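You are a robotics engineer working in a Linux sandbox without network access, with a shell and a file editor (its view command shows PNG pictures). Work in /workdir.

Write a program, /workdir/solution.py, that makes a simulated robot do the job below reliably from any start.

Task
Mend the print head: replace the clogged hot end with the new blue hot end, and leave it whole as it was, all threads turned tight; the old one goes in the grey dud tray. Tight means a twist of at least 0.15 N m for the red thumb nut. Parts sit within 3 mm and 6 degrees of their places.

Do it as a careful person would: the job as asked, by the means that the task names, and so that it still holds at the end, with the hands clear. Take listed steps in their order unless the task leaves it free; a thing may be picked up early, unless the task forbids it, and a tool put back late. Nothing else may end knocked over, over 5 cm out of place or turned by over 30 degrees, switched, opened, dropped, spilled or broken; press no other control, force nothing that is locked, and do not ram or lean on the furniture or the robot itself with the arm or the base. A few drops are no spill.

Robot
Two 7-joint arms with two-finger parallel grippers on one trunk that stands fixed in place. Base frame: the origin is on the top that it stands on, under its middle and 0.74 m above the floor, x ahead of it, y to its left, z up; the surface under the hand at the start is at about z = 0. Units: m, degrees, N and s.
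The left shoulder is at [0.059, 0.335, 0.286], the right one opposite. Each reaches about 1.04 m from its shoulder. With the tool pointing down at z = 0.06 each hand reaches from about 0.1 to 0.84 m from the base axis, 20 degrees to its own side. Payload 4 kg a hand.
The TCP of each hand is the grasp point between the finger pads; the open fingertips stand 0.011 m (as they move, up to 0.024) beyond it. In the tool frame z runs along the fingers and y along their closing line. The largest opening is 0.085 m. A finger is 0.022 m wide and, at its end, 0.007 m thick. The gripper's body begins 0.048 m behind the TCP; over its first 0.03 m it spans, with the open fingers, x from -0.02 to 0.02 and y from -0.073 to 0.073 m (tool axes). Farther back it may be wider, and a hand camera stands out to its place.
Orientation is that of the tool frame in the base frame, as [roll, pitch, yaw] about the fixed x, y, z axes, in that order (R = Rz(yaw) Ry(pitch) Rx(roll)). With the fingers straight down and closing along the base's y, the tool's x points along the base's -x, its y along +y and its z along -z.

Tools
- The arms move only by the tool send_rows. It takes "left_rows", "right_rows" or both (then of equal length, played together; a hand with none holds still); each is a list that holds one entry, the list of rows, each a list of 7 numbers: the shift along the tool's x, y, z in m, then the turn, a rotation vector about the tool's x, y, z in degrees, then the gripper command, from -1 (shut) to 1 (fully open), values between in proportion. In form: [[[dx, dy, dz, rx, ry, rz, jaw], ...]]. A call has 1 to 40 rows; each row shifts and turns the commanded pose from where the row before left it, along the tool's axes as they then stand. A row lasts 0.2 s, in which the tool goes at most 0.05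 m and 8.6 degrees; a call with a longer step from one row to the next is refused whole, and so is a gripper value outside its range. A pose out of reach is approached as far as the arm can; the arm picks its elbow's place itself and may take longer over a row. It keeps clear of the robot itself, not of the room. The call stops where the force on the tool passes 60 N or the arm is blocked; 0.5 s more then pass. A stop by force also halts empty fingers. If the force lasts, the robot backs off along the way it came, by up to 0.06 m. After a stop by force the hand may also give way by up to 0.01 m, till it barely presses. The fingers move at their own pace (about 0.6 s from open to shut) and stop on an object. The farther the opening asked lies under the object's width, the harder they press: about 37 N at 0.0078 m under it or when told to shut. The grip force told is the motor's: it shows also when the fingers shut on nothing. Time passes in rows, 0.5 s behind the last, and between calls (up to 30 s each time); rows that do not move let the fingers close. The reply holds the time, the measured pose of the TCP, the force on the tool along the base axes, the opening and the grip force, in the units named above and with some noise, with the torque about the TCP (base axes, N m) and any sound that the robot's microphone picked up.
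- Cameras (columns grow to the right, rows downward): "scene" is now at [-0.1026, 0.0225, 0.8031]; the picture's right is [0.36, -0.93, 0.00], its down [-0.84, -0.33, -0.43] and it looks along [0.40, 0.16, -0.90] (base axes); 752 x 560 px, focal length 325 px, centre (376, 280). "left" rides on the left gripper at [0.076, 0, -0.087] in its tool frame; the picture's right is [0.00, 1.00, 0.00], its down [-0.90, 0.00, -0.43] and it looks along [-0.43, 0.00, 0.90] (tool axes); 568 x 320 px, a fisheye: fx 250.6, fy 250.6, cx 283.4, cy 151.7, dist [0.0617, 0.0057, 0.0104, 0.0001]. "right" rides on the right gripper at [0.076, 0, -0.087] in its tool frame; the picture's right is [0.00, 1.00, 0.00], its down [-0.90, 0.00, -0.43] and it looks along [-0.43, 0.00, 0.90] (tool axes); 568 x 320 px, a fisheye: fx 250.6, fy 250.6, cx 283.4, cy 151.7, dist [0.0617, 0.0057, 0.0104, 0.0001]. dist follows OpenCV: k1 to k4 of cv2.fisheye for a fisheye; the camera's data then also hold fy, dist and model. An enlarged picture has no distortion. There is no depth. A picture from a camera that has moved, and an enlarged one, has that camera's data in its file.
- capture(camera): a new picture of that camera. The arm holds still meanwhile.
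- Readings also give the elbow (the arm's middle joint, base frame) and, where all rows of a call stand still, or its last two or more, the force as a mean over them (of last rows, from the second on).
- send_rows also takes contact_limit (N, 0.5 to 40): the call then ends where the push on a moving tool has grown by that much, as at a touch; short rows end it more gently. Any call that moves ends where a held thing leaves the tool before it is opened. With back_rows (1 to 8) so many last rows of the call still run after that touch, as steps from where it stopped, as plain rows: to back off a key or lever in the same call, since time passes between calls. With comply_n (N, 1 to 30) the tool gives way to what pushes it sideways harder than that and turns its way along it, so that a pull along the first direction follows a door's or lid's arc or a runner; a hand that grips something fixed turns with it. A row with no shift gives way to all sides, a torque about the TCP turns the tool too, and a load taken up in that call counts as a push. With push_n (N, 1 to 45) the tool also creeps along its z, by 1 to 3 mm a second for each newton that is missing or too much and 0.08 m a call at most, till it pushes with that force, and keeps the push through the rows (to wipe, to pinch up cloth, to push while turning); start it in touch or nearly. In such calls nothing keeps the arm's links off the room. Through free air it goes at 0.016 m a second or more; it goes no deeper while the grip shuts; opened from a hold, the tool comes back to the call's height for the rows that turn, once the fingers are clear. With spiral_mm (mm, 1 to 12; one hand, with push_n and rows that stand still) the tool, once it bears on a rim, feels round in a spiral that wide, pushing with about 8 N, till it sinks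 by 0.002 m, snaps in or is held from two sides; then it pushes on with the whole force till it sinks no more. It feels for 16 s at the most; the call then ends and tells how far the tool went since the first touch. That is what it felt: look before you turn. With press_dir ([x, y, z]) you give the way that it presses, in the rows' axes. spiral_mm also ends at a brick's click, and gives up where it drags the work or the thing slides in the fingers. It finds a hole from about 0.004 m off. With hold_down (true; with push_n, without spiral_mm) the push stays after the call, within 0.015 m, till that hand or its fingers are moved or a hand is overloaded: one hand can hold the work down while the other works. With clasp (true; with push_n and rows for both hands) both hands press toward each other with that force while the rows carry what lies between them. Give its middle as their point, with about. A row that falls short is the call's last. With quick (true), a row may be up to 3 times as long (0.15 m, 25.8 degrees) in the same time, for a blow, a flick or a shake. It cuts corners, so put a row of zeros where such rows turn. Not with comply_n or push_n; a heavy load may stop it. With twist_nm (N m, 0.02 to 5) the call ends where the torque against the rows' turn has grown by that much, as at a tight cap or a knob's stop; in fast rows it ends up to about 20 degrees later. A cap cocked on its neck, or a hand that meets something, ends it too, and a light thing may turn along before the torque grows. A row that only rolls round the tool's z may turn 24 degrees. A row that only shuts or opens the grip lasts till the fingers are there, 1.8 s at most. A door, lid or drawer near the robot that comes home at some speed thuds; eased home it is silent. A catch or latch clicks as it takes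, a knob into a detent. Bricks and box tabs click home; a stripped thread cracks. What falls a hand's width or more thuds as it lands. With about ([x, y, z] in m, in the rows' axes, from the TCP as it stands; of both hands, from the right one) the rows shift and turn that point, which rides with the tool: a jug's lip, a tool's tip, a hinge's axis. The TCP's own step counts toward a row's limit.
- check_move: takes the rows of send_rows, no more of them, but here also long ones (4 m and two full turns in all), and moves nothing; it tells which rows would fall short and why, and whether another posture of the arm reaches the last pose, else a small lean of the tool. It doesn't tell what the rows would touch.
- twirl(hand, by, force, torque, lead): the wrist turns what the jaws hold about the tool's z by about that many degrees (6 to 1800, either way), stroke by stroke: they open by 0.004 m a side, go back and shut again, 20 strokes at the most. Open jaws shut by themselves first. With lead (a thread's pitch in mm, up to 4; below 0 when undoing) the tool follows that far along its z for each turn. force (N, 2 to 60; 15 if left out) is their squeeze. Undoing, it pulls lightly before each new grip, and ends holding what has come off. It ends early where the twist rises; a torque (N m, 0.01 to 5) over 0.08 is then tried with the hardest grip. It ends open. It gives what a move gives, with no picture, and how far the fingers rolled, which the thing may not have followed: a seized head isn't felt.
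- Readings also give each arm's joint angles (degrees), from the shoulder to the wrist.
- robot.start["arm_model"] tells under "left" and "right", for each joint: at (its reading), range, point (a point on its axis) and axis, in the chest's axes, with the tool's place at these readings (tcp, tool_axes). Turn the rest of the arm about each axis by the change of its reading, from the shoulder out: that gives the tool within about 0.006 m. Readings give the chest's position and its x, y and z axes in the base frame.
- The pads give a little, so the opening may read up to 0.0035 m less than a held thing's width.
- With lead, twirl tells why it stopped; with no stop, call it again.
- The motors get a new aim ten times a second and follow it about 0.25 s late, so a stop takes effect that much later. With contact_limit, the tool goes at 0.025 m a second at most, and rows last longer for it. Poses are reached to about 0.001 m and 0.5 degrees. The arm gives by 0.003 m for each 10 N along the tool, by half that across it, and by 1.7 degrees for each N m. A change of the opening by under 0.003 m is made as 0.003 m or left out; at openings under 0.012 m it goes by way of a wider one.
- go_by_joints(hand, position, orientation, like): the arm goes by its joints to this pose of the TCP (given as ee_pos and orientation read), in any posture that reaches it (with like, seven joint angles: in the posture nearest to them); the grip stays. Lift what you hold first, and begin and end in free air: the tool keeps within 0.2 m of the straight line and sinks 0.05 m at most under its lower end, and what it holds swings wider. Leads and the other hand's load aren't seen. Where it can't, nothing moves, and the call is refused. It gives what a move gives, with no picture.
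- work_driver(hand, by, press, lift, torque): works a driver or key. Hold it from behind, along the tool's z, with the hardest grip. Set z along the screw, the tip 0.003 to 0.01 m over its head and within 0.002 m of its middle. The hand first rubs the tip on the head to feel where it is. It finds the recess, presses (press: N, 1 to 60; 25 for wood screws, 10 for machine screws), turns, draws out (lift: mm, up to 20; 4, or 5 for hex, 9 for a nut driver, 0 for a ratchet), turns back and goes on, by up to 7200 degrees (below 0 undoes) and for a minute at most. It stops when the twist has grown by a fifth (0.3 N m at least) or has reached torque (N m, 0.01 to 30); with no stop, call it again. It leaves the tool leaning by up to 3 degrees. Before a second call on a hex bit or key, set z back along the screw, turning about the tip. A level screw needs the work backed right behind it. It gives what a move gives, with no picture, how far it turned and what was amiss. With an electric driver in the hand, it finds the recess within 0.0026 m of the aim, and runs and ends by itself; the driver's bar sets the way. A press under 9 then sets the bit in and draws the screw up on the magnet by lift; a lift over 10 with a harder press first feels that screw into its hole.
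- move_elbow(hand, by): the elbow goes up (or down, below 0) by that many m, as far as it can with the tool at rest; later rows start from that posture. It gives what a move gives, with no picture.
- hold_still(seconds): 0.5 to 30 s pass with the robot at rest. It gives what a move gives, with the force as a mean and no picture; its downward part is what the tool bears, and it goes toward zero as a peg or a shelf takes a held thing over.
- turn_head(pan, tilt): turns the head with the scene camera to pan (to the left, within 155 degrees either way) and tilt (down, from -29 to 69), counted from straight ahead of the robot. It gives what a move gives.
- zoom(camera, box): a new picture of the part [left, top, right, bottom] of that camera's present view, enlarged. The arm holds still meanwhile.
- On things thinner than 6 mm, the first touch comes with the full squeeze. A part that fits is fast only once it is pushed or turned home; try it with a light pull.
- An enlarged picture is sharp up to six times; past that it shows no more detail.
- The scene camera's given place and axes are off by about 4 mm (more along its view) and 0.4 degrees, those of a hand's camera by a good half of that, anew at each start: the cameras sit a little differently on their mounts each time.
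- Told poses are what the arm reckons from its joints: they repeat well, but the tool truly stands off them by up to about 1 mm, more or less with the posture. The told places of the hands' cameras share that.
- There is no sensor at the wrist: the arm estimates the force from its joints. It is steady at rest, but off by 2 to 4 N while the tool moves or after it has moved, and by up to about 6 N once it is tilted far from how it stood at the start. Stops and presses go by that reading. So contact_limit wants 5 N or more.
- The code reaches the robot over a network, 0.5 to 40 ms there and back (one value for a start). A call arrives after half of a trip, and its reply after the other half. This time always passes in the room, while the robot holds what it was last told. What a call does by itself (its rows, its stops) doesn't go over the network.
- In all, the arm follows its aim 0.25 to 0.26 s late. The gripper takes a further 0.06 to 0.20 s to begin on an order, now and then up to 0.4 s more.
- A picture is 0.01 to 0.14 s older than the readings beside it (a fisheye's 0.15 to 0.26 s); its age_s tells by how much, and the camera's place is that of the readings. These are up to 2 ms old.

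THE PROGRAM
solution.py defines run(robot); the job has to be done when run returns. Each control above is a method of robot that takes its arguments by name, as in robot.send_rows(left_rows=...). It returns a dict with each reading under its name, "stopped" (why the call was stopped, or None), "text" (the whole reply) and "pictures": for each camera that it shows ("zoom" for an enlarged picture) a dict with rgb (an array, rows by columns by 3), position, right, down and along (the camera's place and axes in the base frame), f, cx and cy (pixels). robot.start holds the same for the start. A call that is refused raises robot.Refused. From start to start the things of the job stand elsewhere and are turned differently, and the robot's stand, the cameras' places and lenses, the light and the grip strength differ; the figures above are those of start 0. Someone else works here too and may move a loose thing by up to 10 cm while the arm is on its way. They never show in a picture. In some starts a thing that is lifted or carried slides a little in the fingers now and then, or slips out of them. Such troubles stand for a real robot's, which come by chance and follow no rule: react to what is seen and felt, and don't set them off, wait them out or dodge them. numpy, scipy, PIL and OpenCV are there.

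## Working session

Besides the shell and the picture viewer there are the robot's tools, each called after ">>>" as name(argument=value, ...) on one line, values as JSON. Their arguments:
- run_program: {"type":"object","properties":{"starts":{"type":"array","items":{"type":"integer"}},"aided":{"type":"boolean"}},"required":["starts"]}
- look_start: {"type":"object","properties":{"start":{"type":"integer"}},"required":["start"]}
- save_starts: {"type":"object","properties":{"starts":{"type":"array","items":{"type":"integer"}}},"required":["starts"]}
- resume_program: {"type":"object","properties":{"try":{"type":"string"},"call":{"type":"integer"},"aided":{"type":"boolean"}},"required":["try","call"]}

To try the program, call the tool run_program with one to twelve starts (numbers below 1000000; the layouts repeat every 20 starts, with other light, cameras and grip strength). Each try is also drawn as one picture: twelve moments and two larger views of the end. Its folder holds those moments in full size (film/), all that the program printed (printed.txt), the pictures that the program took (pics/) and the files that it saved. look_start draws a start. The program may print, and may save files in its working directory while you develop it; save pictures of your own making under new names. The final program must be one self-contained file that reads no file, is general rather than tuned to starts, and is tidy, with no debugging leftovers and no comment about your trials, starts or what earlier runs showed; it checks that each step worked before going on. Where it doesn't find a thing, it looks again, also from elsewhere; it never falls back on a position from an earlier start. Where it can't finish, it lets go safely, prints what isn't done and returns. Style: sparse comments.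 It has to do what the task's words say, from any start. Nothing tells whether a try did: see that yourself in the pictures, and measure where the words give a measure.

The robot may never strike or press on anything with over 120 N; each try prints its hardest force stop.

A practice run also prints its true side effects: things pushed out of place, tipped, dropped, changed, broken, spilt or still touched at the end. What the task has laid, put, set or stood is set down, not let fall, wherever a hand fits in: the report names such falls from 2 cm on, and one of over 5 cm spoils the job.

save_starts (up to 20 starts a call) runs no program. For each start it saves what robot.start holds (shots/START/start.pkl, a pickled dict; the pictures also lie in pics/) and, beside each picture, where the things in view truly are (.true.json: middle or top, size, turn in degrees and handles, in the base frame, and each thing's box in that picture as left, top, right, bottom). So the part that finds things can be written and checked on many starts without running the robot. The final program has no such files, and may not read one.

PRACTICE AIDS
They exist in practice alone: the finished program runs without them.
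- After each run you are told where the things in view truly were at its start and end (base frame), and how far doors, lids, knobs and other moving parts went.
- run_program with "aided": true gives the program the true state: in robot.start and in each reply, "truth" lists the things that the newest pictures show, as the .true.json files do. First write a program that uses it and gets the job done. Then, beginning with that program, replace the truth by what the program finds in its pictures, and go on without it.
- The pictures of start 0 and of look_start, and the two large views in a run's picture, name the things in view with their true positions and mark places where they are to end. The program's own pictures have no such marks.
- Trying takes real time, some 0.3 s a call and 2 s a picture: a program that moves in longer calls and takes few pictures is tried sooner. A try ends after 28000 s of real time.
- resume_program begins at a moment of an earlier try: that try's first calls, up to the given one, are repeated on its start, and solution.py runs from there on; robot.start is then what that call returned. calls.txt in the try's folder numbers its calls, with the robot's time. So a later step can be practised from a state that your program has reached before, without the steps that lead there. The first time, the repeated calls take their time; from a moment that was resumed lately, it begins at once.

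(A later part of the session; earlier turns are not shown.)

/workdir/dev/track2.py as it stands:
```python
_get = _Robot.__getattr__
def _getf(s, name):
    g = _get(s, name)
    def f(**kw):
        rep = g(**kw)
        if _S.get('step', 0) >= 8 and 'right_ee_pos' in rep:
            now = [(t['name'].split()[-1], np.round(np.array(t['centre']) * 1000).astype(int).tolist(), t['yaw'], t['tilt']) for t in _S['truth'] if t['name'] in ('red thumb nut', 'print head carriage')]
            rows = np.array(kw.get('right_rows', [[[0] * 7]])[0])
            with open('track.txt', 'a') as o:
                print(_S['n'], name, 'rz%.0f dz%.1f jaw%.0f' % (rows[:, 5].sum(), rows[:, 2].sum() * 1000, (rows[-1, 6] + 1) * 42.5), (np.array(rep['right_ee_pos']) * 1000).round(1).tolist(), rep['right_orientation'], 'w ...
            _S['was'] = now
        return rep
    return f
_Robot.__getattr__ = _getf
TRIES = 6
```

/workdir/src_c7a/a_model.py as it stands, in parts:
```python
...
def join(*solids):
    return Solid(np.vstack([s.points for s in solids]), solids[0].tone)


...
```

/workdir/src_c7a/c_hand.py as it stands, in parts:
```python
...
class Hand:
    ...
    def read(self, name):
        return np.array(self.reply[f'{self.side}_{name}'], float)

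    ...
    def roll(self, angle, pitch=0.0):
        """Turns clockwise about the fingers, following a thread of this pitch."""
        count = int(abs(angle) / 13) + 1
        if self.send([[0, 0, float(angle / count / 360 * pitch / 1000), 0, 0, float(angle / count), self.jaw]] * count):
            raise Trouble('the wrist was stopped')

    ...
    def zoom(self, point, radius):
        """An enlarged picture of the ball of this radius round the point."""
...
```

```bash
cd /workdir; sed -n '/step 8/,$p' runs/035_start1753/log.txt | cut -c1-220 | head -70; echo; awk '$1>=392 && $1<=425' runs/035_start1753/track.txt | cut -c1-260
cat > solution.py <<'E'
import numpy as np
def show(tag, r):
    t = r.get('truth') or []
    t = t.get('things', t) if isinstance(t, dict) else t
    print(tag, r.get('right_ee_pos'), r.get('right_orientation'), r.get('right_gripper_width'), r.get('right_wrist_force'), r.get('right_torque'), r.get('right_joint angles'), [(x['name'][-8:], x['centre'], x['yaw'], x['tilt']) for x in t if x['name'] in ('red thumb nut', 'print head carriage', 'orange fan shroud')])
def run(robot):
    print(robot.start['text'][-400:])
    show('start', robot.start)
    show('still', robot.hold_still(seconds=0.5))
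    robot.zoom(camera='right', box=[220, 60, 350, 190])
    show('roll', robot.send_rows(right_rows=[[[0, 0, 12.5 / 360 * 0.0008, 0, 0, 12.5, -1]] * 12]))
    robot.hold_still(seconds=0.5)
    robot.zoom(camera='right', box=[220, 60, 350, 190])
    show('open', robot.send_rows(right_rows=[[[0, 0, 0, 0, 0, 0, 39 / 42.5 - 1]]]))
    robot.zoom(camera='right', box=[220, 60, 350, 190])
    show('still', robot.hold_still(seconds=0.5))
    robot.zoom(camera='right', box=[220, 60, 350, 190])
E
```

```text
 291   534  #### step 8 real 888
 297   539    =inspect [ 290.3 -140.6   26.6] ['1:0.89', 'z26.3 p-1 r0'] 
 297   539   =locate fan shroud 290.5 -140.3 26.6 ypr -0.9 0.0 0.0 err [ 0.5 -0.1  0.6] Tyaw 0.0 Ttilt 0 
 300   545   post [331.24  69.46  54.61] c1.00
 303   548   post [330.94 -10.82  54.61] c0.62
 303   548   =find_posts rel 0.0 0.3 0.0 ypr 0.1 0.0 0.0 
 303   548  pick fan shroud grip[ 290.5 -140.3   51.9  -90.9    0.     0. ] o46 c-2.3
 310   556   =pick w 30.0 j[ 48.  28.  12. 133. -16.  20.  67.] 
 312   557   =look_at_held 0.90 inhand -0.3 -0.1 -24.5 ypr 89.9 -0.3 0.0 err [1.1 0.  1.4] Tyaw 0.0 Ttilt 0 c0.92 
 312   557  insert fan shroud 331.1 29.3 57.6 ypr -0.2 0.0 0.0 None
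 316   563    =look_at_held 4.04 inhand -0.5 -0.1 -28.6 ypr 90.0 -0.3 0.0 err [ 0.7 -0.2  1.5] Tyaw 0.0 Ttilt 0 c0.86 
 316   563   !! insert the fan shroud has slid in the fingers
 322   572   =lower [ 0.1 -0.6  0.4] at [ 421.  -100.5   55.4  -90.1    0.     0. ] j[ 42.  37.  15. 109. -15.  36.  72.] 
 329   580    =inspect [ 421.  -100.6   27.3] ['1:0.89', 'z26.2 p-0 r0'] 
 329   580   =locate fan shroud 420.6 -101.1 26.6 ypr -0.3 0.0 0.0 err [ 0.6 -1.   0.6] Tyaw 0.0 Ttilt 0 
 332   585   post [331.13  69.5   54.61] c1.00
 335   588   post [330.79 -10.76  54.61] c1.00
 335   588   =find_posts rel -0.1 0.4 0.0 ypr 0.1 0.0 0.0 
 335   588  pick fan shroud grip[ 420.6 -101.1   51.9  -90.3    0.     0. ] o46 c-2.2
 344   598   =pick w 30.0 j[ 42.  37.  14. 110. -15.  35.  71.] 
 346   599   =look_at_held 0.98 inhand -0.8 -0.1 -24.5 ypr 90.0 -0.3 -0.0 err [ 1.4 -0.5  1.4] Tyaw 0.0 Ttilt 0 c0.89 
 346   599  insert fan shroud 331.0 29.4 57.6 ypr -0.2 0.0 0.0 None
 350   604    =look_at_held 0.15 inhand -0.9 -0.1 -24.4 ypr 90.0 -0.3 -0.0 err [ 1.  -0.1  1.1] Tyaw 0.0 Ttilt 0 c0.86 
 359   615   =insert dz 0.90 
 367   624    =inspect [331.3  29.7  58.5] ['1:0.90', 'z56.9 p-1 r-0'] 
 367   624   =locate fan shroud 330.9 29.0 57.6 ypr -0.6 0.0 0.0 err [ 0.9 -0.9  0.6] Tyaw 0.0 Ttilt 0 
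 367   624  #### step 9 real 1095
 373   631    =inspect [310.5 129.   22.6] ['1:0.82', 'z23.3 p10 r12', '165:0.82', 'z23.1 p-0 r15'] 
 373   631   =locate left nut 310.8 129.2 22.6 ypr -129.3 0.0 0.0 err [ 1.8 -0.8  0.1] Tyaw 82.0 Ttilt 0 
 376   638   post [332.03  70.45  64.61] c1.00
 376   638   =find_posts rel 0.8 1.5 0.0 ypr 0.1 0.0 0.0 
 376   638  pick left nut grip[ 310.8  129.2   41.3 -120.     0.     0. ] o39 c-2.5
 383   646   =pick w 21.8 j[ 73.  47.  20.  90. -21.  46.  16.] 
 385   647   =look_at_held 0.18 inhand -0.4 -0.1 -18.6 ypr -9.4 0.1 -0.0 err [ 1.  -0.7  0.2] Tyaw 82.0 Ttilt 0 c1.00 
 385   647  insert left nut 332.0 70.5 74.6 ypr -0.2 0.0 0.0 -124.74
 389   651    =look_at_held 0.16 inhand -0.3 -0.0 -18.6 ypr -9.4 0.1 -0.0 err [ 0.7 -1.   0.7] Tyaw 78.0 Ttilt 0 c0.74 
 395   658   =insert dz 0.10 
 398   662  tighten left nut
 398   662   spin left nut 1800.00
 441   794   >> twirl [0.3325, 0.0725, 0.0989] 0.0 [-1.6, -0.9, -0.4] fingers rolled: 404.0 | strokes: 4 | stopped: the grip shut on nothing
 445   808   >> twirl [0.3328, 0.0691, 0.0935] 0.0352 [-1.6, -0.2, -0.6] fingers rolled: 12.0 | strokes: 2 | stopped: rose to the torque asked for
 447   821   >> twirl [0.3318, 0.0693, 0.0935] 0.0344 [-1.0, -0.6, -0.6] fingers rolled: 1.0 | strokes: 2 | stopped: rose to the torque asked for
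 451   829    =feel_top 74.71 
 459   839    =inspect [332.   70.5  69.7] ['1:0.80', 'z69.8 p-7 r3', '165:0.80', 'z69.8 p-5 r3'] 
 459   839   =locate left nut 331.3 69.0 69.6 ypr -2.6 0.0 0.0 err [ 1.3 -1.   1.1] Tyaw -117.0 Ttilt 0 
 459   839  withdraw 
 461   844  end real 1625

392 send_rows rz-0 dz-0.1 jaw0 [331.3, 70.9, 109.8] [-179.9, 0.1, 55.1] w21.8 [-2.0, -0.3, 0.5]  [('nut', [331, 72, 87], -13.0, 0), ('nut', [329, -75, 19], 137.0, 0), ('carriage', [346, 30, 44], -90.0, 0)]
393 send_rows rz-0 dz9.6 jaw0 [332.0, 70.0, 100.3] [-179.8, -0.1, 55.5] w21.8 [-1.8, -1.5, 0.2]  [('nut', [331, 71, 80], -12.0, 0), ('nut', [329, -75, 19], 137.0, 0), ('carriage', [346, 30, 44], -90.0, 0)]
394 send_rows rz0 dz11.1 jaw0 [332.4, 70.4, 93.3] [-179.8, -0.1, 55.5] w21.8 [-2.1, -0.4, 1.1] STOP [('nut', [332, 71, 74], -12.0, 0), ('nut', [329, -75, 19], 137.0, 0), ('carriage', [346, 30, 44], -90.0, 0)]
395 send_rows rz0 dz4.1 jaw0 [332.1, 70.4, 93.3] [179.8, -0.3, 55.1] w21.8 [-2.3, -0.9, 0.6] STOP [('nut', [331, 71, 74], -12.0, 0), ('nut', [329, -75, 19], 137.0, 0), ('carriage', [346, 30, 44], -90.0, 0)]
396 send_rows rz150 dz0.3 jaw0 [331.7, 71.0, 94.0] [-179.8, -0.2, -94.7] w21.8 [-2.4, 2.9, 1.6]  [('nut', [331, 69, 73], -162.0, 0), ('nut', [329, -75, 19], 137.0, 0), ('carriage', [346, 30, 44], -90.0, 0)]
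397 send_rows rz0 dz0.0 jaw39 [332.0, 69.8, 93.4] [-179.8, -0.2, -94.8] w39.2 [-1.8, 0.1, 0.3]  [('nut', [330, 70, 70], -162.0, 0), ('nut', [329, -75, 19], 137.0, 0), ('carriage', [346, 30, 44], -90.0, 0)]
398 send_rows rz0 dz0.0 jaw32 [332.0, 69.8, 93.4] [-179.8, -0.2, -94.8] w31.8 [-1.7, 0.1, 0.3]  
399 send_rows rz-0 dz0.3 jaw32 [332.1, 71.1, 93.4] [-179.8, -0.2, -94.8] w31.8 [-1.8, -0.6, 0.3]  
400 send_rows rz-0 dz0.3 jaw32 [332.3, 69.7, 92.2] [179.7, 0.3, -94.8] w31.8 [-3.2, -0.6, -0.1]  
401 send_rows rz0 dz-0.9 jaw32 [331.9, 70.6, 93.6] [-179.8, -0.1, -94.7] w31.8 [-1.2, 0.8, 0.3]  
402 send_rows rz-260 dz0.0 jaw32 [332.7, 71.2, 94.1] [179.9, 0.2, 165.2] w31.8 [-2.9, -1.8, -1.0]  
403 send_rows rz-0 dz1.0 jaw32 [330.9, 69.9, 92.8] [180.0, -0.1, 164.9] w31.8 [-4.0, -1.2, -0.2]  
404 send_rows rz-0 dz-0.3 jaw32 [332.6, 70.2, 92.7] [180.0, -0.3, 164.9] w31.8 [-3.9, -0.5, 0.1]  
405 send_rows rz-0 dz-0.4 jaw32 [331.7, 70.8, 93.3] [-180.0, 0.2, 165.4] w31.8 [-3.1, -1.9, 0.0]  
406 send_rows rz0 dz0.0 jaw20 [331.3, 69.7, 93.0] [-179.7, 0.2, 165.4] w23.3 [-2.6, -4.9, 1.9]  
407 send_rows rz300 dz0.7 jaw20 [331.5, 71.6, 94.5] [-179.9, 0.1, -134.8] w22.6 [-1.7, 2.2, 3.7]  [('nut', [330, 70, 70], -111.0, 0), ('nut', [329, -75, 19], 137.0, 0), ('carriage', [346, 30, 44], -90.0, 0)]
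408 send_rows rz0 dz0.0 jaw32 [331.2, 70.5, 93.5] [-179.9, 0.1, -134.8] w31.4 [-1.9, 0.5, 0.8]  
409 send_rows rz-295 dz0.0 jaw32 [331.6, 71.3, 93.9] [-179.8, 0.4, 160.2] w31.4 [-2.6, -2.3, 0.2]  
410 send_rows rz0 dz0.8 jaw32 [331.5, 70.0, 92.4] [179.9, -0.2, 160.1] w31.4 [-2.5, -1.0, -0.2]  
411 send_rows rz-0 dz-0.7 jaw32 [332.7, 69.8, 93.0] [179.9, -0.2, 160.1] w31.4 [-2.6, -1.0, 0.0]  
412 send_rows rz-0 dz-0.1 jaw32 [332.2, 71.6, 93.0] [-179.9, 0.3, 160.0] w31.4 [-2.6, 0.2, -0.2]  
413 send_rows rz0 dz0.0 jaw20 [331.5, 70.0, 92.9] [-179.5, 0.2, 160.0] w24.1 [-3.4, -3.1, 1.5]  [('nut', [330, 71, 70], -111.0, 0), ('nut', [329, -75, 19], 137.0, 0), ('carriage', [346, 30, 44], -90.0, 0)]
414 send_rows rz300 dz0.7 jaw20 [331.2, 71.3, 94.4] [180.0, 0.1, -140.2] w24.1 [-4.8, -2.0, 1.4]  [('nut', [330, 70, 69], -51.0, 0), ('nut', [329, -75, 19], 137.0, 0), ('carriage', [346, 30, 44], -90.0, 0)]
415 send_rows rz0 dz0.0 jaw32 [331.2, 71.4, 94.5] [179.9, 0.1, -140.4] w31.8 [-2.1, 0.7, -0.8]  
416 send_rows rz-299 dz0.0 jaw32 [331.9, 71.3, 92.6] [180.0, 0.4, 159.8] w31.8 [-3.6, -1.5, -0.3]  
417 send_rows rz-0 dz-0.5 jaw32 [331.9, 70.5, 93.9] [-179.8, -0.1, 159.7] w31.8 [-2.6, -1.0, -0.5]  
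418 send_rows rz-0 dz0.8 jaw32 [331.7, 70.3, 92.8] [-179.8, -0.1, 159.6] w31.8 [-1.7, -0.9, -0.3]  
419 send_rows rz0 dz0.0 jaw20 [331.4, 69.2, 92.3] [-179.9, -0.3, 159.6] w23.3 [-4.5, -3.2, -1.0]  [('nut', [331, 70, 69], -51.0, 0), ('nut', [329, -75, 19], 137.0, 0), ('carriage', [346, 30, 44], -90.0, 0)]
420 send_rows rz300 dz0.7 jaw20 [331.7, 71.2, 93.8] [179.7, 0.3, -140.3] w21.8 [-3.1, 2.2, 1.9]  [('nut', [330, 70, 68], 17.0, 0), ('nut', [329, -75, 19], 137.0, 0), ('carriage', [346, 30, 44], -90.0, 0)]
421 send_rows rz0 dz0.0 jaw32 [331.7, 70.1, 92.7] [179.8, 0.3, -140.4] w31.4 [-3.4, -0.1, -1.1]  
422 send_rows rz-301 dz0.0 jaw32 [332.6, 69.5, 93.0] [179.7, 0.0, 160.5] w31.4 [-3.3, -0.1, -0.9]  
423 send_rows rz0 dz-0.1 jaw32 [332.0, 71.7, 93.1] [-179.9, 0.2, 160.5] w31.4 [-2.3, -0.4, -1.0]  
424 send_rows rz-0 dz-0.0 jaw32 [331.7, 69.8, 92.7] [-179.9, 0.1, 160.5] w31.4 [-2.0, -0.2, -1.2]  
425 send_rows rz-0 dz-0.4 jaw32 [331.9, 70.7, 93.0] [-179.7, -0.4, 160.5] w31.4 [-2.0, 0.1, 0.1]  
```

>>> resume_program(try="034_start1753", call=459, aided=true)

```text
start 1753: the program ran to its end; ended at 764 s after 9 calls; force stops 0; side effects: none; picture: runs/036_start1753/film.png
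truly, at the start (base frame, m): new blue hot end middle [0.458, -0.158, 0.021], turned -97.0 degrees; orange fan shroud middle [0.319, 0.03, 0.054], turned -90.0 degrees; red thumb nut middle [0.33, 0.07, 0.065], turned -90.0 degrees; red thumb nut middle [0.33, -0.01, 0.065], turned -90.0 degrees; clogged hot end middle [0.326, 0.03, 0.041], turned -90.0 degrees; dud tray top [0.385, 0.205, 0.014], turned -90.0 degrees; print head leaflet middle [0.609, -0.051, 0.133], turned -90.0 degrees; grey dud tray middle [0.385, 0.205, 0.023], turned -90.0 degrees; print head carriage middle [0.346, 0.03, 0.044], turned -90.0 degrees; print head board middle [0.35, 0.03, 0.015], turned -90.0 degrees
truly, at the end (base frame, m): new blue hot end middle [0.327, 0.031, 0.041], turned -90.0 degrees; orange fan shroud middle [0.32, 0.03, 0.054], turned -90.0 degrees; red thumb nut middle [0.329, 0.053, 0.068], turned -1.0 degrees; red thumb nut middle [0.328, -0.075, 0.019], turned 137.0 degrees; clogged hot end middle [0.389, 0.206, 0.025], turned 180.0 degrees; dud tray top [0.385, 0.205, 0.014], turned -90.0 degrees; print head carriage middle [0.346, 0.03, 0.044], turned -90.0 degrees; print head board middle [0.35, 0.03, 0.015], turned -90.0 degrees; grey dud tray middle [0.385, 0.205, 0.023], turned -90.0 degrees; print head leaflet middle [0.609, -0.051, 0.133], turned -90.0 degrees
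, 7.9]
right_elbow: [0.18, -0.1041, 0.62]
right joints allow a turn about the tool's z of: [230.0, -230.0]
chest position: [-0.0002, 0.0, 0.2858]
chest axes: [[1.0, 0.0, 0.0], [0.0, 1.0, 0.0], [0.0, 0.0, 1.0]]
head pan, tilt: [-4.0, 68.8]
stopped in row 3 (right hand): the force on the tool changed by as much as was asked; the commanded pose now lies on the row's line, as far along as the tool got
start [0.331, 0.0687, 0.0941] [179.8, -0.2, 55.5] 0.0226 [-3.4, -0.4, -0.6] [0.02, -0.29, -0.11] [63.3, 37.3, 11.6, 97.0, -9.4, 46.5, 7.9] [('n shroud', [0.32, 0.03, 0.054], -90.0, 0), ('humb nut', [0.331, 0.071, 0.073], 125.0, 1), ('humb nut', [0.328, -0.075, 0.019], 137.0, 0), ('carriage', [0.346, 0.03, 0.044], -90.0, 0)]
still [0.3311, 0.0687, 0.0941] [179.8, -0.2, 55.5] 0.0226 [-3.4, -0.1, -0.5] [0.02, -0.29, -0.11] [63.3, 37.3, 11.6, 97.0, -9.4, 46.5, 8.0] [('n shroud', [0.32, 0.03, 0.054], -90.0, 0), ('humb nut', [0.331, 0.071, 0.073], 125.0, 1), ('humb nut', [0.328, -0.075, 0.019], 137.0, 0), ('carriage', [0.346, 0.03, 0.044], -90.0, 0)]
roll [0.3317, 0.0685, 0.0957] [-179.9, -0.2, -95.1] 0.0226 [-3.7, -0.5, 2.6] [0.06, -0.33, -0.06] [86.1, 45.3, 50.5, 97.5, -40.5, 57.4, -115.9] [('n shroud', [0.32, 0.03, 0.054], -90.0, 0), ('humb nut', [0.33, 0.066, 0.073], -26.0, 0), ('humb nut', [0.328, -0.075, 0.019], 137.0, 0), ('carriage', [0.346, 0.03, 0.044], -90.0, 0)]
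open [0.3316, 0.0682, 0.0957] [-179.8, -0.1, -95.3] 0.0392 [-2.1, -0.1, -0.7] [0.11, -0.31, -0.07] [86.3, 45.3, 50.6, 97.6, -40.5, 57.2, -116.2] [('n shroud', [0.32, 0.03, 0.054], -90.0, 0), ('humb nut', [0.329, 0.053, 0.068], -1.0, 90), ('humb nut', [0.328, -0.075, 0.019], 137.0, 0), ('carriage', [0.346, 0.03, 0.044], -90.0, 0)]
still [0.3315, 0.0682, 0.0957] [-179.8, -0.1, -95.3] 0.0392 [-2.1, -0.1, -0.6] [0.12, -0.3, -0.07] [86.3, 45.3, 50.6, 97.6, -40.5, 57.2, -116.2] [('n shroud', [0.32, 0.03, 0.054], -90.0, 0), ('humb nut', [0.329, 0.053, 0.068], -1.0, 90), ('humb nut', [0.328, -0.075, 0.019], 137.0, 0), ('carriage', [0.346, 0.03, 0.044], -90.0, 0)]
```

```bash
cd /workdir
ls runs/036_start1753/pics; python - <<'E'
import cv2,glob
fs=['runs/034_start1753/pics/500_zoom.png']+sorted(glob.glob('runs/036_start1753/pics/*zoom.png'))[-4:-1]
cv2.imwrite('v/a.png',cv2.hconcat([cv2.resize(cv2.imread(f),(400,400)) for f in fs]))
for f in fs: print(f,open(f[:-3]+'json').read()[-80:])
E
```

```text
512_zoom.json
512_zoom.png
515_zoom.json
515_zoom.png
517_zoom.json
517_zoom.png
519_zoom.json
519_zoom.png
runs/034_start1753/pics/500_zoom.png  [-0.24, -0.354, -0.9039], "f": 772.5, "cx": 281.6, "cy": 132.8, "age_s": 0.216}
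runs/036_start1753/pics/512_zoom.png .2392, -0.3532, -0.9045], "f": 1034.5, "cx": 276.7, "cy": 402.9, "age_s": 0.216}
runs/036_start1753/pics/515_zoom.png 0.0402, 0.4275, -0.9031], "f": 1034.5, "cx": 276.7, "cy": 402.9, "age_s": 0.225}
runs/036_start1753/pics/517_zoom.png 0.0431, 0.4268, -0.9033], "f": 1034.5, "cx": 276.7, "cy": 402.9, "age_s": 0.204}
```

View /workdir/v/a.png

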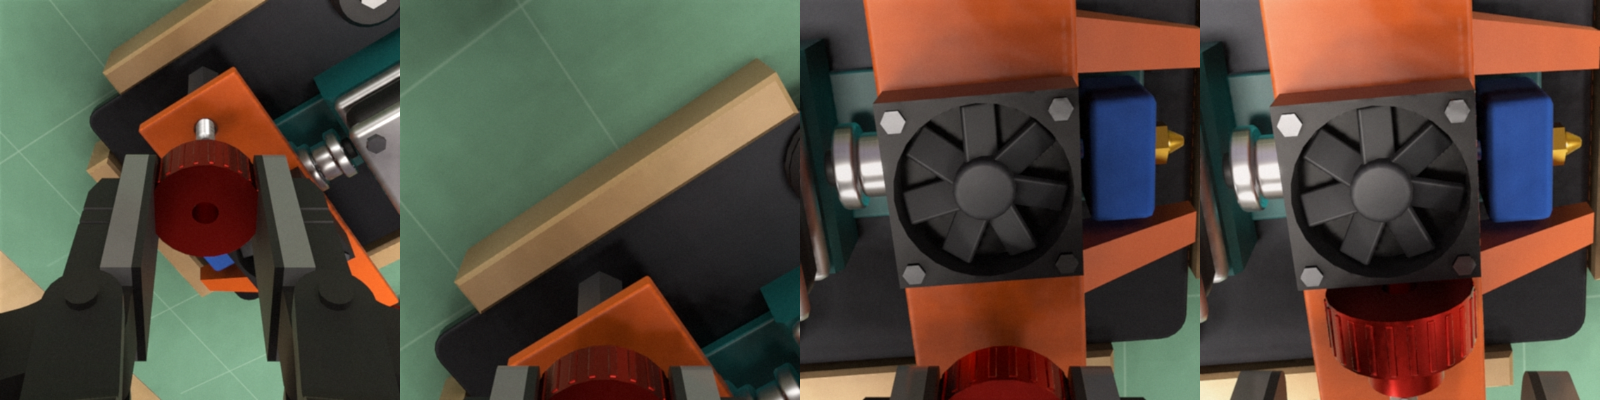

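```bash
cd /workdir; cat > solution.py <<'E'
import numpy as np
def show(tag, r):
    t = r.get('truth') or []
    t = t.get('things', t) if isinstance(t, dict) else t
    print(tag, r.get('right_ee_pos'), r.get('right_orientation'), r.get('right_gripper_width'), r.get('right_wrist_force'), [(x['centre'], x['yaw'], x['tilt']) for x in t if x['name'] in ('red thumb nut',) and x['centre'][1] > 0], r['stopped'])
def run(robot):
    def look():
        show('  still', robot.hold_still(seconds=0.5))
        robot.zoom(camera='right', box=[194, 150, 374, 320])
    look()
    show('up', robot.send_rows(right_rows=[[[0, 0, -0.002, 0, 0, 0, -1]] * 4]))
    look()
    for k in range(3):
        show('down', robot.send_rows(right_rows=[[[0, 0, 0.0015, 0, 0, 0, -1]] * 8], contact_limit=6))
        look()
    r = robot.send_rows(right_rows=[[[0, 0, 0, 0, 0, 0, -1]] * 8], push_n=8, comply_n=1)
    show('push', r); print(r['text'][-200:])
    look()
    show('open', robot.send_rows(right_rows=[[[0, 0, 0, 0, 0, 0, 39 / 42.5 - 1]]]))
    look()
E
```

```text
(no output)
```

>>> resume_program(try="034_start1753", call=459, aided=true)

```text
start 1753: the program ran to its end; ended at 774 s after 20 calls; force stops 0; side effects: none; picture: runs/037_start1753/film.png
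truly, at the start (base frame, m): new blue hot end middle [0.458, -0.158, 0.021], turned -97.0 degrees; orange fan shroud middle [0.319, 0.03, 0.054], turned -90.0 degrees; red thumb nut middle [0.33, 0.07, 0.065], turned -90.0 degrees; red thumb nut middle [0.33, -0.01, 0.065], turned -90.0 degrees; clogged hot end middle [0.326, 0.03, 0.041], turned -90.0 degrees; dud tray top [0.385, 0.205, 0.014], turned -90.0 degrees; print head leaflet middle [0.609, -0.051, 0.133], turned -90.0 degrees; grey dud tray middle [0.385, 0.205, 0.023], turned -90.0 degrees; print head carriage middle [0.346, 0.03, 0.044], turned -90.0 degrees; print head board middle [0.35, 0.03, 0.015], turned -90.0 degrees
truly, at the end (base frame, m): new blue hot end middle [0.327, 0.031, 0.041], turned -90.0 degrees; orange fan shroud middle [0.32, 0.03, 0.054], turned -90.0 degrees; red thumb nut middle [0.331, 0.07, 0.07], turned 124.0 degrees; red thumb nut middle [0.328, -0.075, 0.019], turned 137.0 degrees; clogged hot end middle [0.389, 0.206, 0.025], turned 180.0 degrees; dud tray top [0.385, 0.205, 0.014], turned -90.0 degrees; print head carriage middle [0.346, 0.03, 0.044], turned -90.0 degrees; print head board middle [0.35, 0.03, 0.015], turned -90.0 degrees; grey dud tray middle [0.385, 0.205, 0.023], turned -90.0 degrees; print head leaflet middle [0.609, -0.051, 0.133], turned -90.0 degrees
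  still [0.3311, 0.0687, 0.0941] [179.8, -0.2, 55.5] 0.0226 [-3.4, -0.1, -0.5] [([0.331, 0.071, 0.073], 125.0, 1)] None
up [0.3308, 0.0684, 0.1023] [179.8, -0.2, 55.5] 0.0226 [-2.7, 0.1, -1.0] [([0.331, 0.071, 0.081], 125.0, 1)] None
  still [0.3309, 0.0684, 0.102] [179.8, -0.2, 55.5] 0.0226 [-2.7, 0.1, -1.1] [([0.331, 0.071, 0.081], 125.0, 1)] None
down [0.331, 0.0686, 0.0936] [179.8, -0.1, 55.5] 0.0226 [-2.0, -1.5, 0.0] [([0.331, 0.071, 0.073], 125.0, 0)] stopped in row 8 (right hand): the force on the tool changed by as much as was asked; the commanded pose now lies on the row's line, as far along as the tool got
  still [0.331, 0.0685, 0.0937] [179.8, -0.2, 55.5] 0.0226 [-1.6, -1.0, -0.4] [([0.331, 0.071, 0.073], 125.0, 1)] None
down [0.3304, 0.0679, 0.0913] [179.7, -0.2, 55.5] 0.0226 [-2.5, 0.0, -0.1] [([0.331, 0.07, 0.07], 125.0, 0)] stopped in row 5 (right hand): the force on the tool changed by as much as was asked; the commanded pose now lies on the row's line, as far along as the tool got
  still [0.3304, 0.0679, 0.0913] [179.8, -0.2, 55.5] 0.0226 [-2.4, 0.0, -0.4] [([0.331, 0.07, 0.07], 124.0, 0)] None
down [0.3304, 0.0679, 0.0913] [179.7, -0.2, 55.5] 0.0226 [-2.4, 0.0, -0.4] [([0.331, 0.07, 0.07], 124.0, 0)] stopped in row 3 (right hand): the force on the tool changed by as much as was asked; the commanded pose now lies on the row's line, as far along as the tool got
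  still [0.3304, 0.0679, 0.0913] [179.7, -0.2, 55.5] 0.0226 [-2.4, 0.0, -0.5] [([0.331, 0.07, 0.07], 124.0, 0)] None
push [0.3305, 0.0679, 0.0913] [179.8, 0.0, 55.5] 0.0226 [-2.1, -0.3, 6.3] [([0.331, 0.07, 0.07], 124.0, 0)] None
ht joints allow a turn about the tool's z of: [230.0, -230.0]
chest position: [-0.0002, 0.0, 0.2858]
chest axes: [[1.0, 0.0, 0.0001], [0.0, 1.0, 0.0], [-0.0001, 0.0, 1.0]]
head pan, tilt: [-4.0, 68.8]
  still [0.3305, 0.0679, 0.0913] [179.8, 0.0, 55.5] 0.0226 [-2.2, -0.4, 6.9] [([0.331, 0.07, 0.07], 124.0, 0)] None
open [0.3305, 0.0679, 0.0912] [179.8, 0.0, 55.5] 0.0392 [-2.2, 0.0, -0.3] [([0.331, 0.07, 0.07], 124.0, 0)] None
  still [0.3305, 0.0679, 0.0913] [179.8, 0.0, 55.5] 0.0392 [-2.2, 0.0, -0.3] [([0.331, 0.07, 0.07], 124.0, 0)] None
```

```bash
cd /workdir; python - <<'E'
import glob,re
for f in sorted(glob.glob('runs/0*/log.txt')):
    L=open(f).read().split('\n'); out=[]; name=None; inh=None;tab=None
    for l in L:
        m=re.search(r'=feel_top ([\d.]+)',l)
        if m and tab is None: tab=float(m.group(1))-74
        if ' insert ' in l and '!!' not in l: name=l.split('insert ')[1][:9]; n0=int(l.split()[0])
        m=re.search(r'=look_at_held \S+ inhand (\S+) (\S+) (\S+) .*err \[(.*?)\]',l)
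        if m: inh=m.groups()
        m=re.search(r'=insert dz (\S+)',l)
        if m and name and 'nut' in name: out.append('dz%5s n%2d inh(%s,%s) errz%s'%(m.group(1),int(l.split()[0])-n0,inh[0] if inh else '',inh[1] if inh else '',inh[3].split()[2] if inh else ''))
    if out: print(f[5:-8].ljust(14),'tab %.1f'%(tab or 0),' | '.join(out))
E
```

```text
017_start0     tab 0.9 dz 0.10 n15 inh(-0.1,1.2) errz1.2 | dz-0.90 n15 inh(1.1,1.6) errz0.7
017_start10    tab 0.7 dz-0.50 n15 inh(-0.3,-0.2) errz0.3 | dz-1.20 n10 inh(0.2,-0.1) errz-0.5
017_start3     tab 0.9 dz-0.49 n15 inh(0.7,1.8) errz0.8 | dz-0.80 n13 inh(-0.2,1.6) errz0.5
017_start7     tab 0.3 dz-0.10 n15 inh(-0.0,1.0) errz0. | dz-1.00 n15 inh(0.4,1.0) errz-0.2
018_start25    tab 0.1 dz-0.20 n20 inh(1.5,0.3) errz-0.2 | dz-1.00 n14 inh(1.4,0.3) errz-0.6
018_start37    tab 0.8 dz-0.40 n12 inh(0.2,-0.3) errz0.3 | dz-0.40 n14 inh(-0.2,-0.3) errz0.9
020_start26    tab 0.6 dz-0.60 n16 inh(0.2,0.0) errz0.5
023_start22    tab 1.4 dz-0.89 n36 inh(1.5,0.2) errz1.3 | dz-1.09 n16 inh(0.6,0.2) errz0.9
023_start31    tab 0.7 dz-0.30 n12 inh(-0.0,0.0) errz1. | dz-0.40 n15 inh(0.7,0.1) errz0.8
024_start23    tab 1.0 dz-0.80 n17 inh(0.6,-0.1) errz1.2 | dz-0.60 n13 inh(0.5,-0.1) errz1.2
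024_start26    tab 0.7 dz-1.20 n15 inh(-0.5,0.0) errz0.4 | dz-0.80 n15 inh(0.9,0.0) errz0.4
024_start28    tab 0.9 dz-0.30 n16 inh(-0.7,-0.1) errz0.7 | dz-0.30 n15 inh(1.0,-0.1) errz1.2
025_start24    tab 0.9 dz-0.30 n12 inh(0.2,0.1) errz0.8 | dz-0.50 n13 inh(0.3,0.1) errz0.4
025_start29    tab 0.9 dz-0.40 n14 inh(0.2,0.5) errz0.5 | dz-0.91 n26 inh(1.3,0.5) errz-0.1
025_start35    tab 1.1 dz-0.80 n12 inh(0.3,0.1) errz0.9 | dz-0.30 n13 inh(-0.4,0.1) errz0.4
025_start38    tab 0.5 dz-0.60 n15 inh(0.6,-0.0) errz0.4 | dz-0.50 n15 inh(0.0,-0.0) errz0.8
030_start1019  tab 0.6 dz-0.20 n15 inh(-0.7,0.0) errz0.9 | dz-0.90 n10 inh(-0.1,0.1) errz0.
030_start1127  tab 1.1 dz-0.60 n16 inh(0.3,0.3) errz0.7 | dz-0.40 n15 inh(-0.6,0.2) errz0.4
030_start1211  tab 1.0 dz-0.30 n13 inh(-0.3,-0.2) errz0.5 | dz-0.80 n15 inh(-0.3,-0.2) errz0.5
030_start1233  tab 1.1 dz-0.80 n16 inh(0.6,0.0) errz1. | dz-0.60 n19 inh(-0.6,0.0) errz0.5 | dz-0.80 n15 inh(0.5,-0.0) errz0.4
035_start1753  tab 0.6 dz 0.10 n10 inh(-0.3,-0.0) errz0.7
```

```bash
cd /workdir; python - <<'E'
import cv2,glob,json,numpy as np
fs=['runs/034_start1753/pics/500_zoom.png']+sorted(glob.glob('runs/037_start1753/pics/*zoom.png'))[-7:]
st=json.load(open('runs/034_start1753/pics/000_right.json'))
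def axes(d): return np.column_stack([d['right'],d['down'],d['along']])
ims=[]
for f in fs:
    d=json.load(open(f[:-3]+'json')); print(f,d['f'],d['cx'],d['cy'],d['along'])
    # same pinhole axes assumed; resample to common intrinsics
    im=cv2.imread(f); F=2000
    u,v=np.meshgrid(np.arange(400)-200,np.arange(500)+130)
    u=u*1.3;v=v*1.3
    ims.append(cv2.remap(im,(d['cx']+d['f']*u/F).astype(np.float32),(d['cy']+d['f']*v/F).astype(np.float32),cv2.INTER_CUBIC))
o=np.vstack([np.hstack(ims[:4]),np.hstack(ims[4:8])]); o=(255*(o/255.)**0.7).astype(np.uint8)
for y in range(0,1000,50): cv2.line(o,(0,y),(1600,y),(255,255,0),1)
cv2.imwrite('v/a.png',o)
E
```

```text
runs/034_start1753/pics/500_zoom.png 772.5 281.6 132.8 [-0.24, -0.354, -0.9039]
runs/037_start1753/pics/513_zoom.png 666.6 281.9 20.5 [-0.2392, -0.3532, -0.9045]
runs/037_start1753/pics/516_zoom.png 666.6 281.9 20.5 [-0.239, -0.3527, -0.9047]
runs/037_start1753/pics/519_zoom.png 666.6 281.9 20.5 [-0.2387, -0.3526, -0.9048]
runs/037_start1753/pics/522_zoom.png 666.6 281.9 20.5 [-0.2384, -0.3529, -0.9047]
runs/037_start1753/pics/525_zoom.png 666.6 281.9 20.5 [-0.238, -0.353, -0.9048]
runs/037_start1753/pics/528_zoom.png 666.6 281.9 20.5 [-0.2412, -0.3552, -0.9031]
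runs/037_start1753/pics/531_zoom.png 666.6 281.9 20.5 [-0.241, -0.3551, -0.9033]
```

View /workdir/v/a.png

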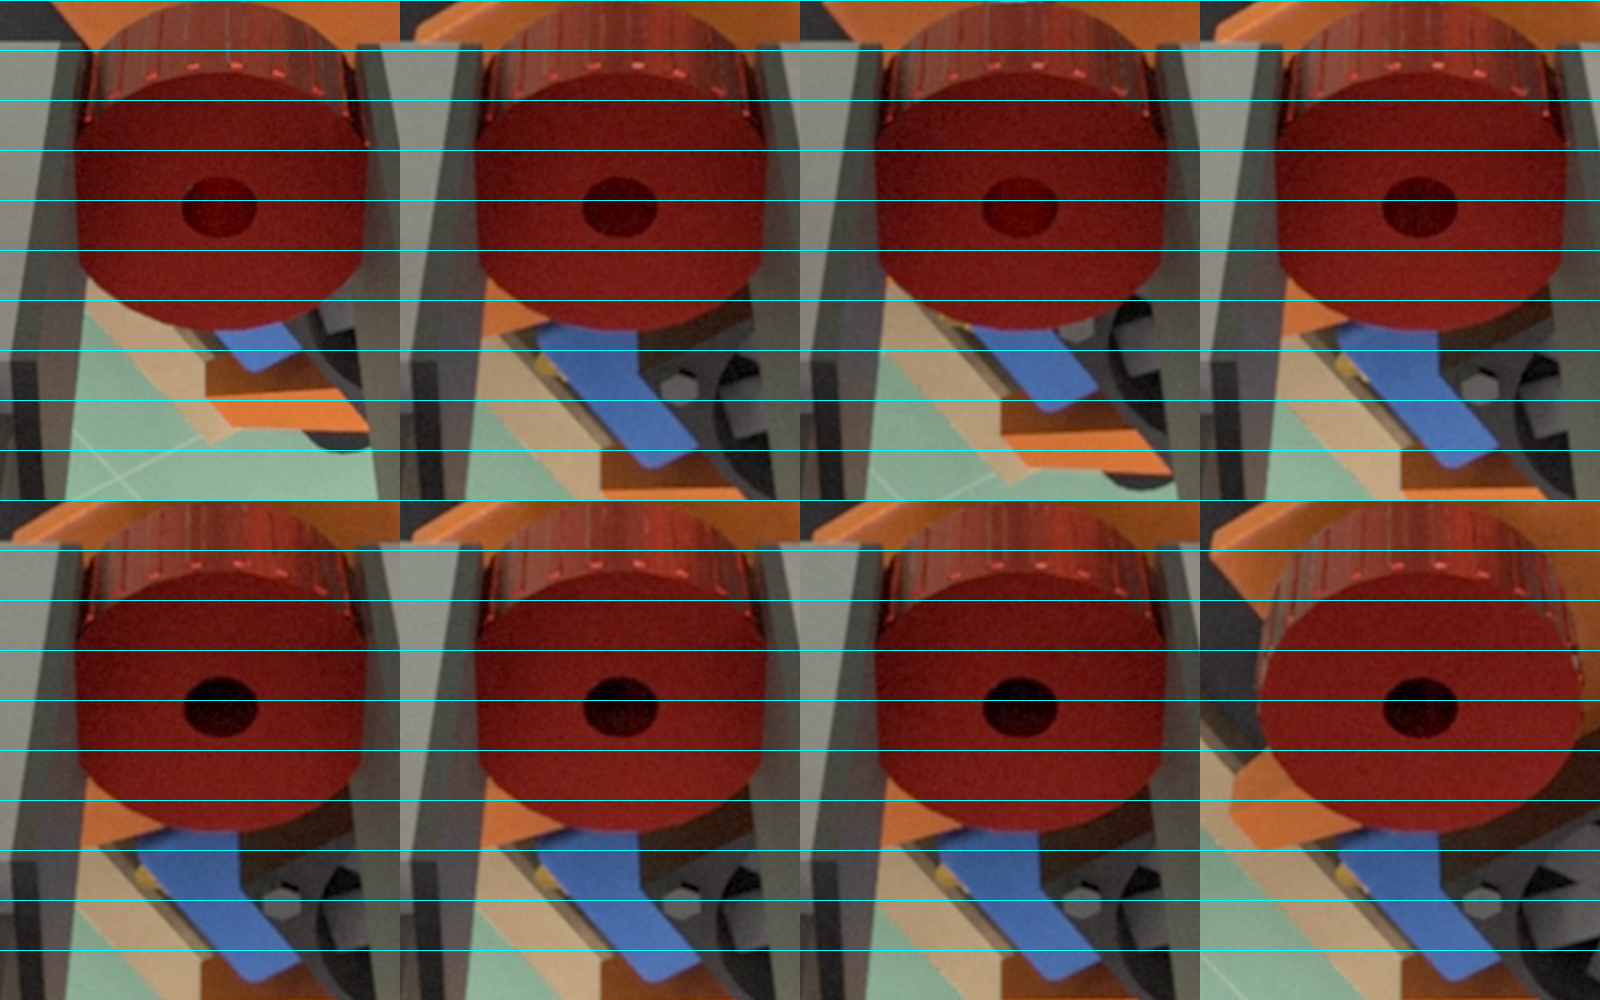

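```bash
cd /workdir; awk '$1>=376 && $1<=398' runs/035_start1753/track.txt | sed "s/, ('nut', \[329, -75.*//" | cut -c1-200; echo; awk '$1>=436 && $1<=452' runs/035_start1753/track.txt | sed "s/, ('nut', \[329, -75.*//" | cut -c1-200; sed -n 433,447p runs/034_start1753/calls.txt | tr '\n' ';'
```

```text
377 send_rows rz-5 dz40.5 jaw39 [310.0, 129.0, 81.3] [180.0, 0.1, 60.1] w39.2 [-2.2, -1.3, -0.6]  
378 send_rows rz0 dz-0.3 jaw39 [311.6, 129.3, 82.2] [-179.9, -0.1, 60.1] w39.2 [-2.8, -0.5, -0.3]  
379 send_rows rz0 dz0.6 jaw39 [310.5, 128.9, 81.6] [-179.9, 0.0, 60.1] w39.2 [-2.3, -0.6, 0.2]  
380 send_rows rz0 dz40.3 jaw39 [310.8, 129.2, 40.3] [179.6, -0.1, 60.1] w39.2 [-2.2, 0.4, 0.0]  
381 send_rows rz0 dz-1.0 jaw39 [310.9, 128.9, 41.4] [180.0, 0.1, 59.6] w39.2 [-1.9, 0.9, -1.0]  
382 send_rows rz-0 dz0.1 jaw39 [310.9, 128.9, 41.3] [-180.0, 0.1, 60.1] w39.2 [-2.1, 0.3, -1.3]  
383 send_rows rz0 dz0.0 jaw0 [310.9, 128.9, 41.2] [-180.0, 0.1, 60.1] w21.8 [-2.0, 0.7, -1.2]  [('nut', [310, 130, 19], -8.0, 0)
384 hold_still rz0 dz0.0 jaw42 [310.9, 128.9, 41.3] [-180.0, 0.1, 60.1] w21.8 [-2.0, 0.6, -1.1]  
386 send_rows rz-0 dz-31.9 jaw0 [310.6, 129.6, 74.3] [-180.0, 0.0, 60.1] w21.8 [-1.0, -0.2, -0.5]  [('nut', [310, 131, 52], -8.0, 0)
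387 send_rows rz5 dz-35.9 jaw0 [331.8, 69.3, 109.2] [-179.9, 0.0, 55.5] w21.8 [-2.3, 0.2, -0.7]  [('nut', [331, 70, 87], -12.0, 0)
388 hold_still rz0 dz0.0 jaw42 [331.6, 69.7, 108.8] [-179.9, 0.1, 55.6] w21.8 [-2.5, 0.3, -0.9]  [('nut', [331, 71, 86], -12.0, 0)
390 send_rows rz0 dz-1.4 jaw0 [332.5, 70.0, 110.9] [-179.9, 0.1, 55.1] w21.8 [-2.2, -0.7, -0.7]  [('nut', [332, 71, 88], -13.0, 0)
391 send_rows rz-0 dz0.7 jaw0 [331.8, 69.6, 110.1] [179.6, -0.2, 55.1] w21.8 [-2.2, -0.7, 0.0]  [('nut', [331, 71, 88], -13.0, 0)
392 send_rows rz-0 dz-0.1 jaw0 [331.3, 70.9, 109.8] [-179.9, 0.1, 55.1] w21.8 [-2.0, -0.3, 0.5]  [('nut', [331, 72, 87], -13.0, 0)
393 send_rows rz-0 dz9.6 jaw0 [332.0, 70.0, 100.3] [-179.8, -0.1, 55.5] w21.8 [-1.8, -1.5, 0.2]  [('nut', [331, 71, 80], -12.0, 0)
394 send_rows rz0 dz11.1 jaw0 [332.4, 70.4, 93.3] [-179.8, -0.1, 55.5] w21.8 [-2.1, -0.4, 1.1] STOP [('nut', [332, 71, 74], -12.0, 0)
395 send_rows rz0 dz4.1 jaw0 [332.1, 70.4, 93.3] [179.8, -0.3, 55.1] w21.8 [-2.3, -0.9, 0.6] STOP [('nut', [331, 71, 74], -12.0, 0)
396 send_rows rz150 dz0.3 jaw0 [331.7, 71.0, 94.0] [-179.8, -0.2, -94.7] w21.8 [-2.4, 2.9, 1.6]  [('nut', [331, 69, 73], -162.0, 0)
397 send_rows rz0 dz0.0 jaw39 [332.0, 69.8, 93.4] [-179.8, -0.2, -94.8] w39.2 [-1.8, 0.1, 0.3]  [('nut', [330, 70, 70], -162.0, 0)
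398 send_rows rz0 dz0.0 jaw32 [332.0, 69.8, 93.4] [-179.8, -0.2, -94.8] w31.8 [-1.7, 0.1, 0.3]  

436 send_rows rz-0 dz0.2 jaw32 [332.5, 70.7, 93.3] [-179.9, -0.2, 160.8] w31.8 [-1.9, -0.3, -0.2]  
437 send_rows rz0 dz0.0 jaw20 [331.4, 69.3, 93.0] [-179.6, -0.2, 160.8] w22.6 [-3.3, -1.7, -0.8]  [('nut', [330, 70, 67], 138.0, 0)
438 send_rows rz300 dz0.7 jaw20 [331.3, 71.2, 94.3] [179.7, -0.1, -139.4] w21.8 [-3.8, 0.6, 3.7]  [('nut', [330, 70, 66], -162.0, 0)
439 send_rows rz0 dz0.0 jaw32 [332.2, 70.0, 93.0] [179.7, -0.2, -139.4] w31.4 [-2.8, -0.5, -0.1]  
440 send_rows rz-150 dz0.0 jaw32 [331.7, 70.0, 93.0] [179.8, 0.2, 10.8] w31.4 [-1.8, -0.8, -1.0]  
441 twirl rz0 dz0.0 jaw42 [332.5, 72.5, 98.9] [179.8, 0.0, 22.1] w0.0 [-1.6, -0.9, -0.4] STOP [('nut', [330, 70, 65], 164.0, 0)
442 send_rows rz-0 dz5.8 jaw32 [332.5, 70.0, 93.8] [-180.0, -0.1, 22.1] w31.8 [-1.2, -1.0, -1.1]  
443 send_rows rz-0 dz0.7 jaw32 [331.3, 69.9, 92.5] [-180.0, -0.1, 22.1] w31.8 [-1.3, -0.7, 0.1]  
444 send_rows rz-0 dz-0.6 jaw32 [332.7, 71.1, 93.7] [-180.0, -0.1, 22.1] w31.8 [-1.4, -1.1, -0.3]  
445 twirl rz0 dz0.0 jaw42 [332.8, 69.1, 93.5] [-179.9, -0.1, -0.3] w35.2 [-1.6, -0.2, -0.6] STOP [('nut', [330, 70, 65], 158.0, 0)
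446 send_rows rz-0 dz0.4 jaw32 [332.0, 70.8, 93.5] [-179.9, -0.1, -0.3] w32.6 [-1.4, -0.5, -0.3]  
447 twirl rz0 dz0.0 jaw42 [331.8, 69.3, 93.5] [-180.0, -0.1, -5.7] w34.4 [-1.0, -0.6, -0.6] STOP [('nut', [330, 70, 65], 153.0, 0)
448 send_rows rz0 dz-22.2 jaw32 [331.8, 69.6, 115.9] [180.0, -0.1, -5.1] w31.1 [-2.3, -0.3, -1.3]  
449 send_rows rz-95 dz0.2 jaw12 [332.1, 70.7, 115.4] [179.9, 0.1, 89.8] w12.6 [-1.8, 0.1, -0.8]  
450 send_rows rz-0 dz22.4 jaw12 [331.9, 70.9, 98.1] [-179.8, 0.1, 90.0] w12.6 [-2.9, 0.5, -0.7] STOP 
451 send_rows rz-0 dz5.1 jaw12 [332.2, 70.8, 98.1] [-179.8, 0.1, 90.0] w12.6 [-2.5, 0.9, -1.0] STOP 
452 send_rows rz0 dz-13.0 jaw12 [332.0, 70.6, 110.8] [-179.9, -0.5, 90.0] w12.6 [-1.8, 0.9, -0.5]  
433 732.8 s send_rows;434 733.8 s hold_still;435 733.8 s zoom;436 735.3 s send_rows;437 736.0 s send_rows;438 736.7 s send_rows;439 737.4 s send_rows;440 739.9 s send_rows;441 740.6 s send_rows;442 741.5 s send_rows;443 742.2 s send_rows;444 743.3 s send_rows;445 744.3 s hold_still;446 744.3 s zoom;447 745.6 s send_rows;
```

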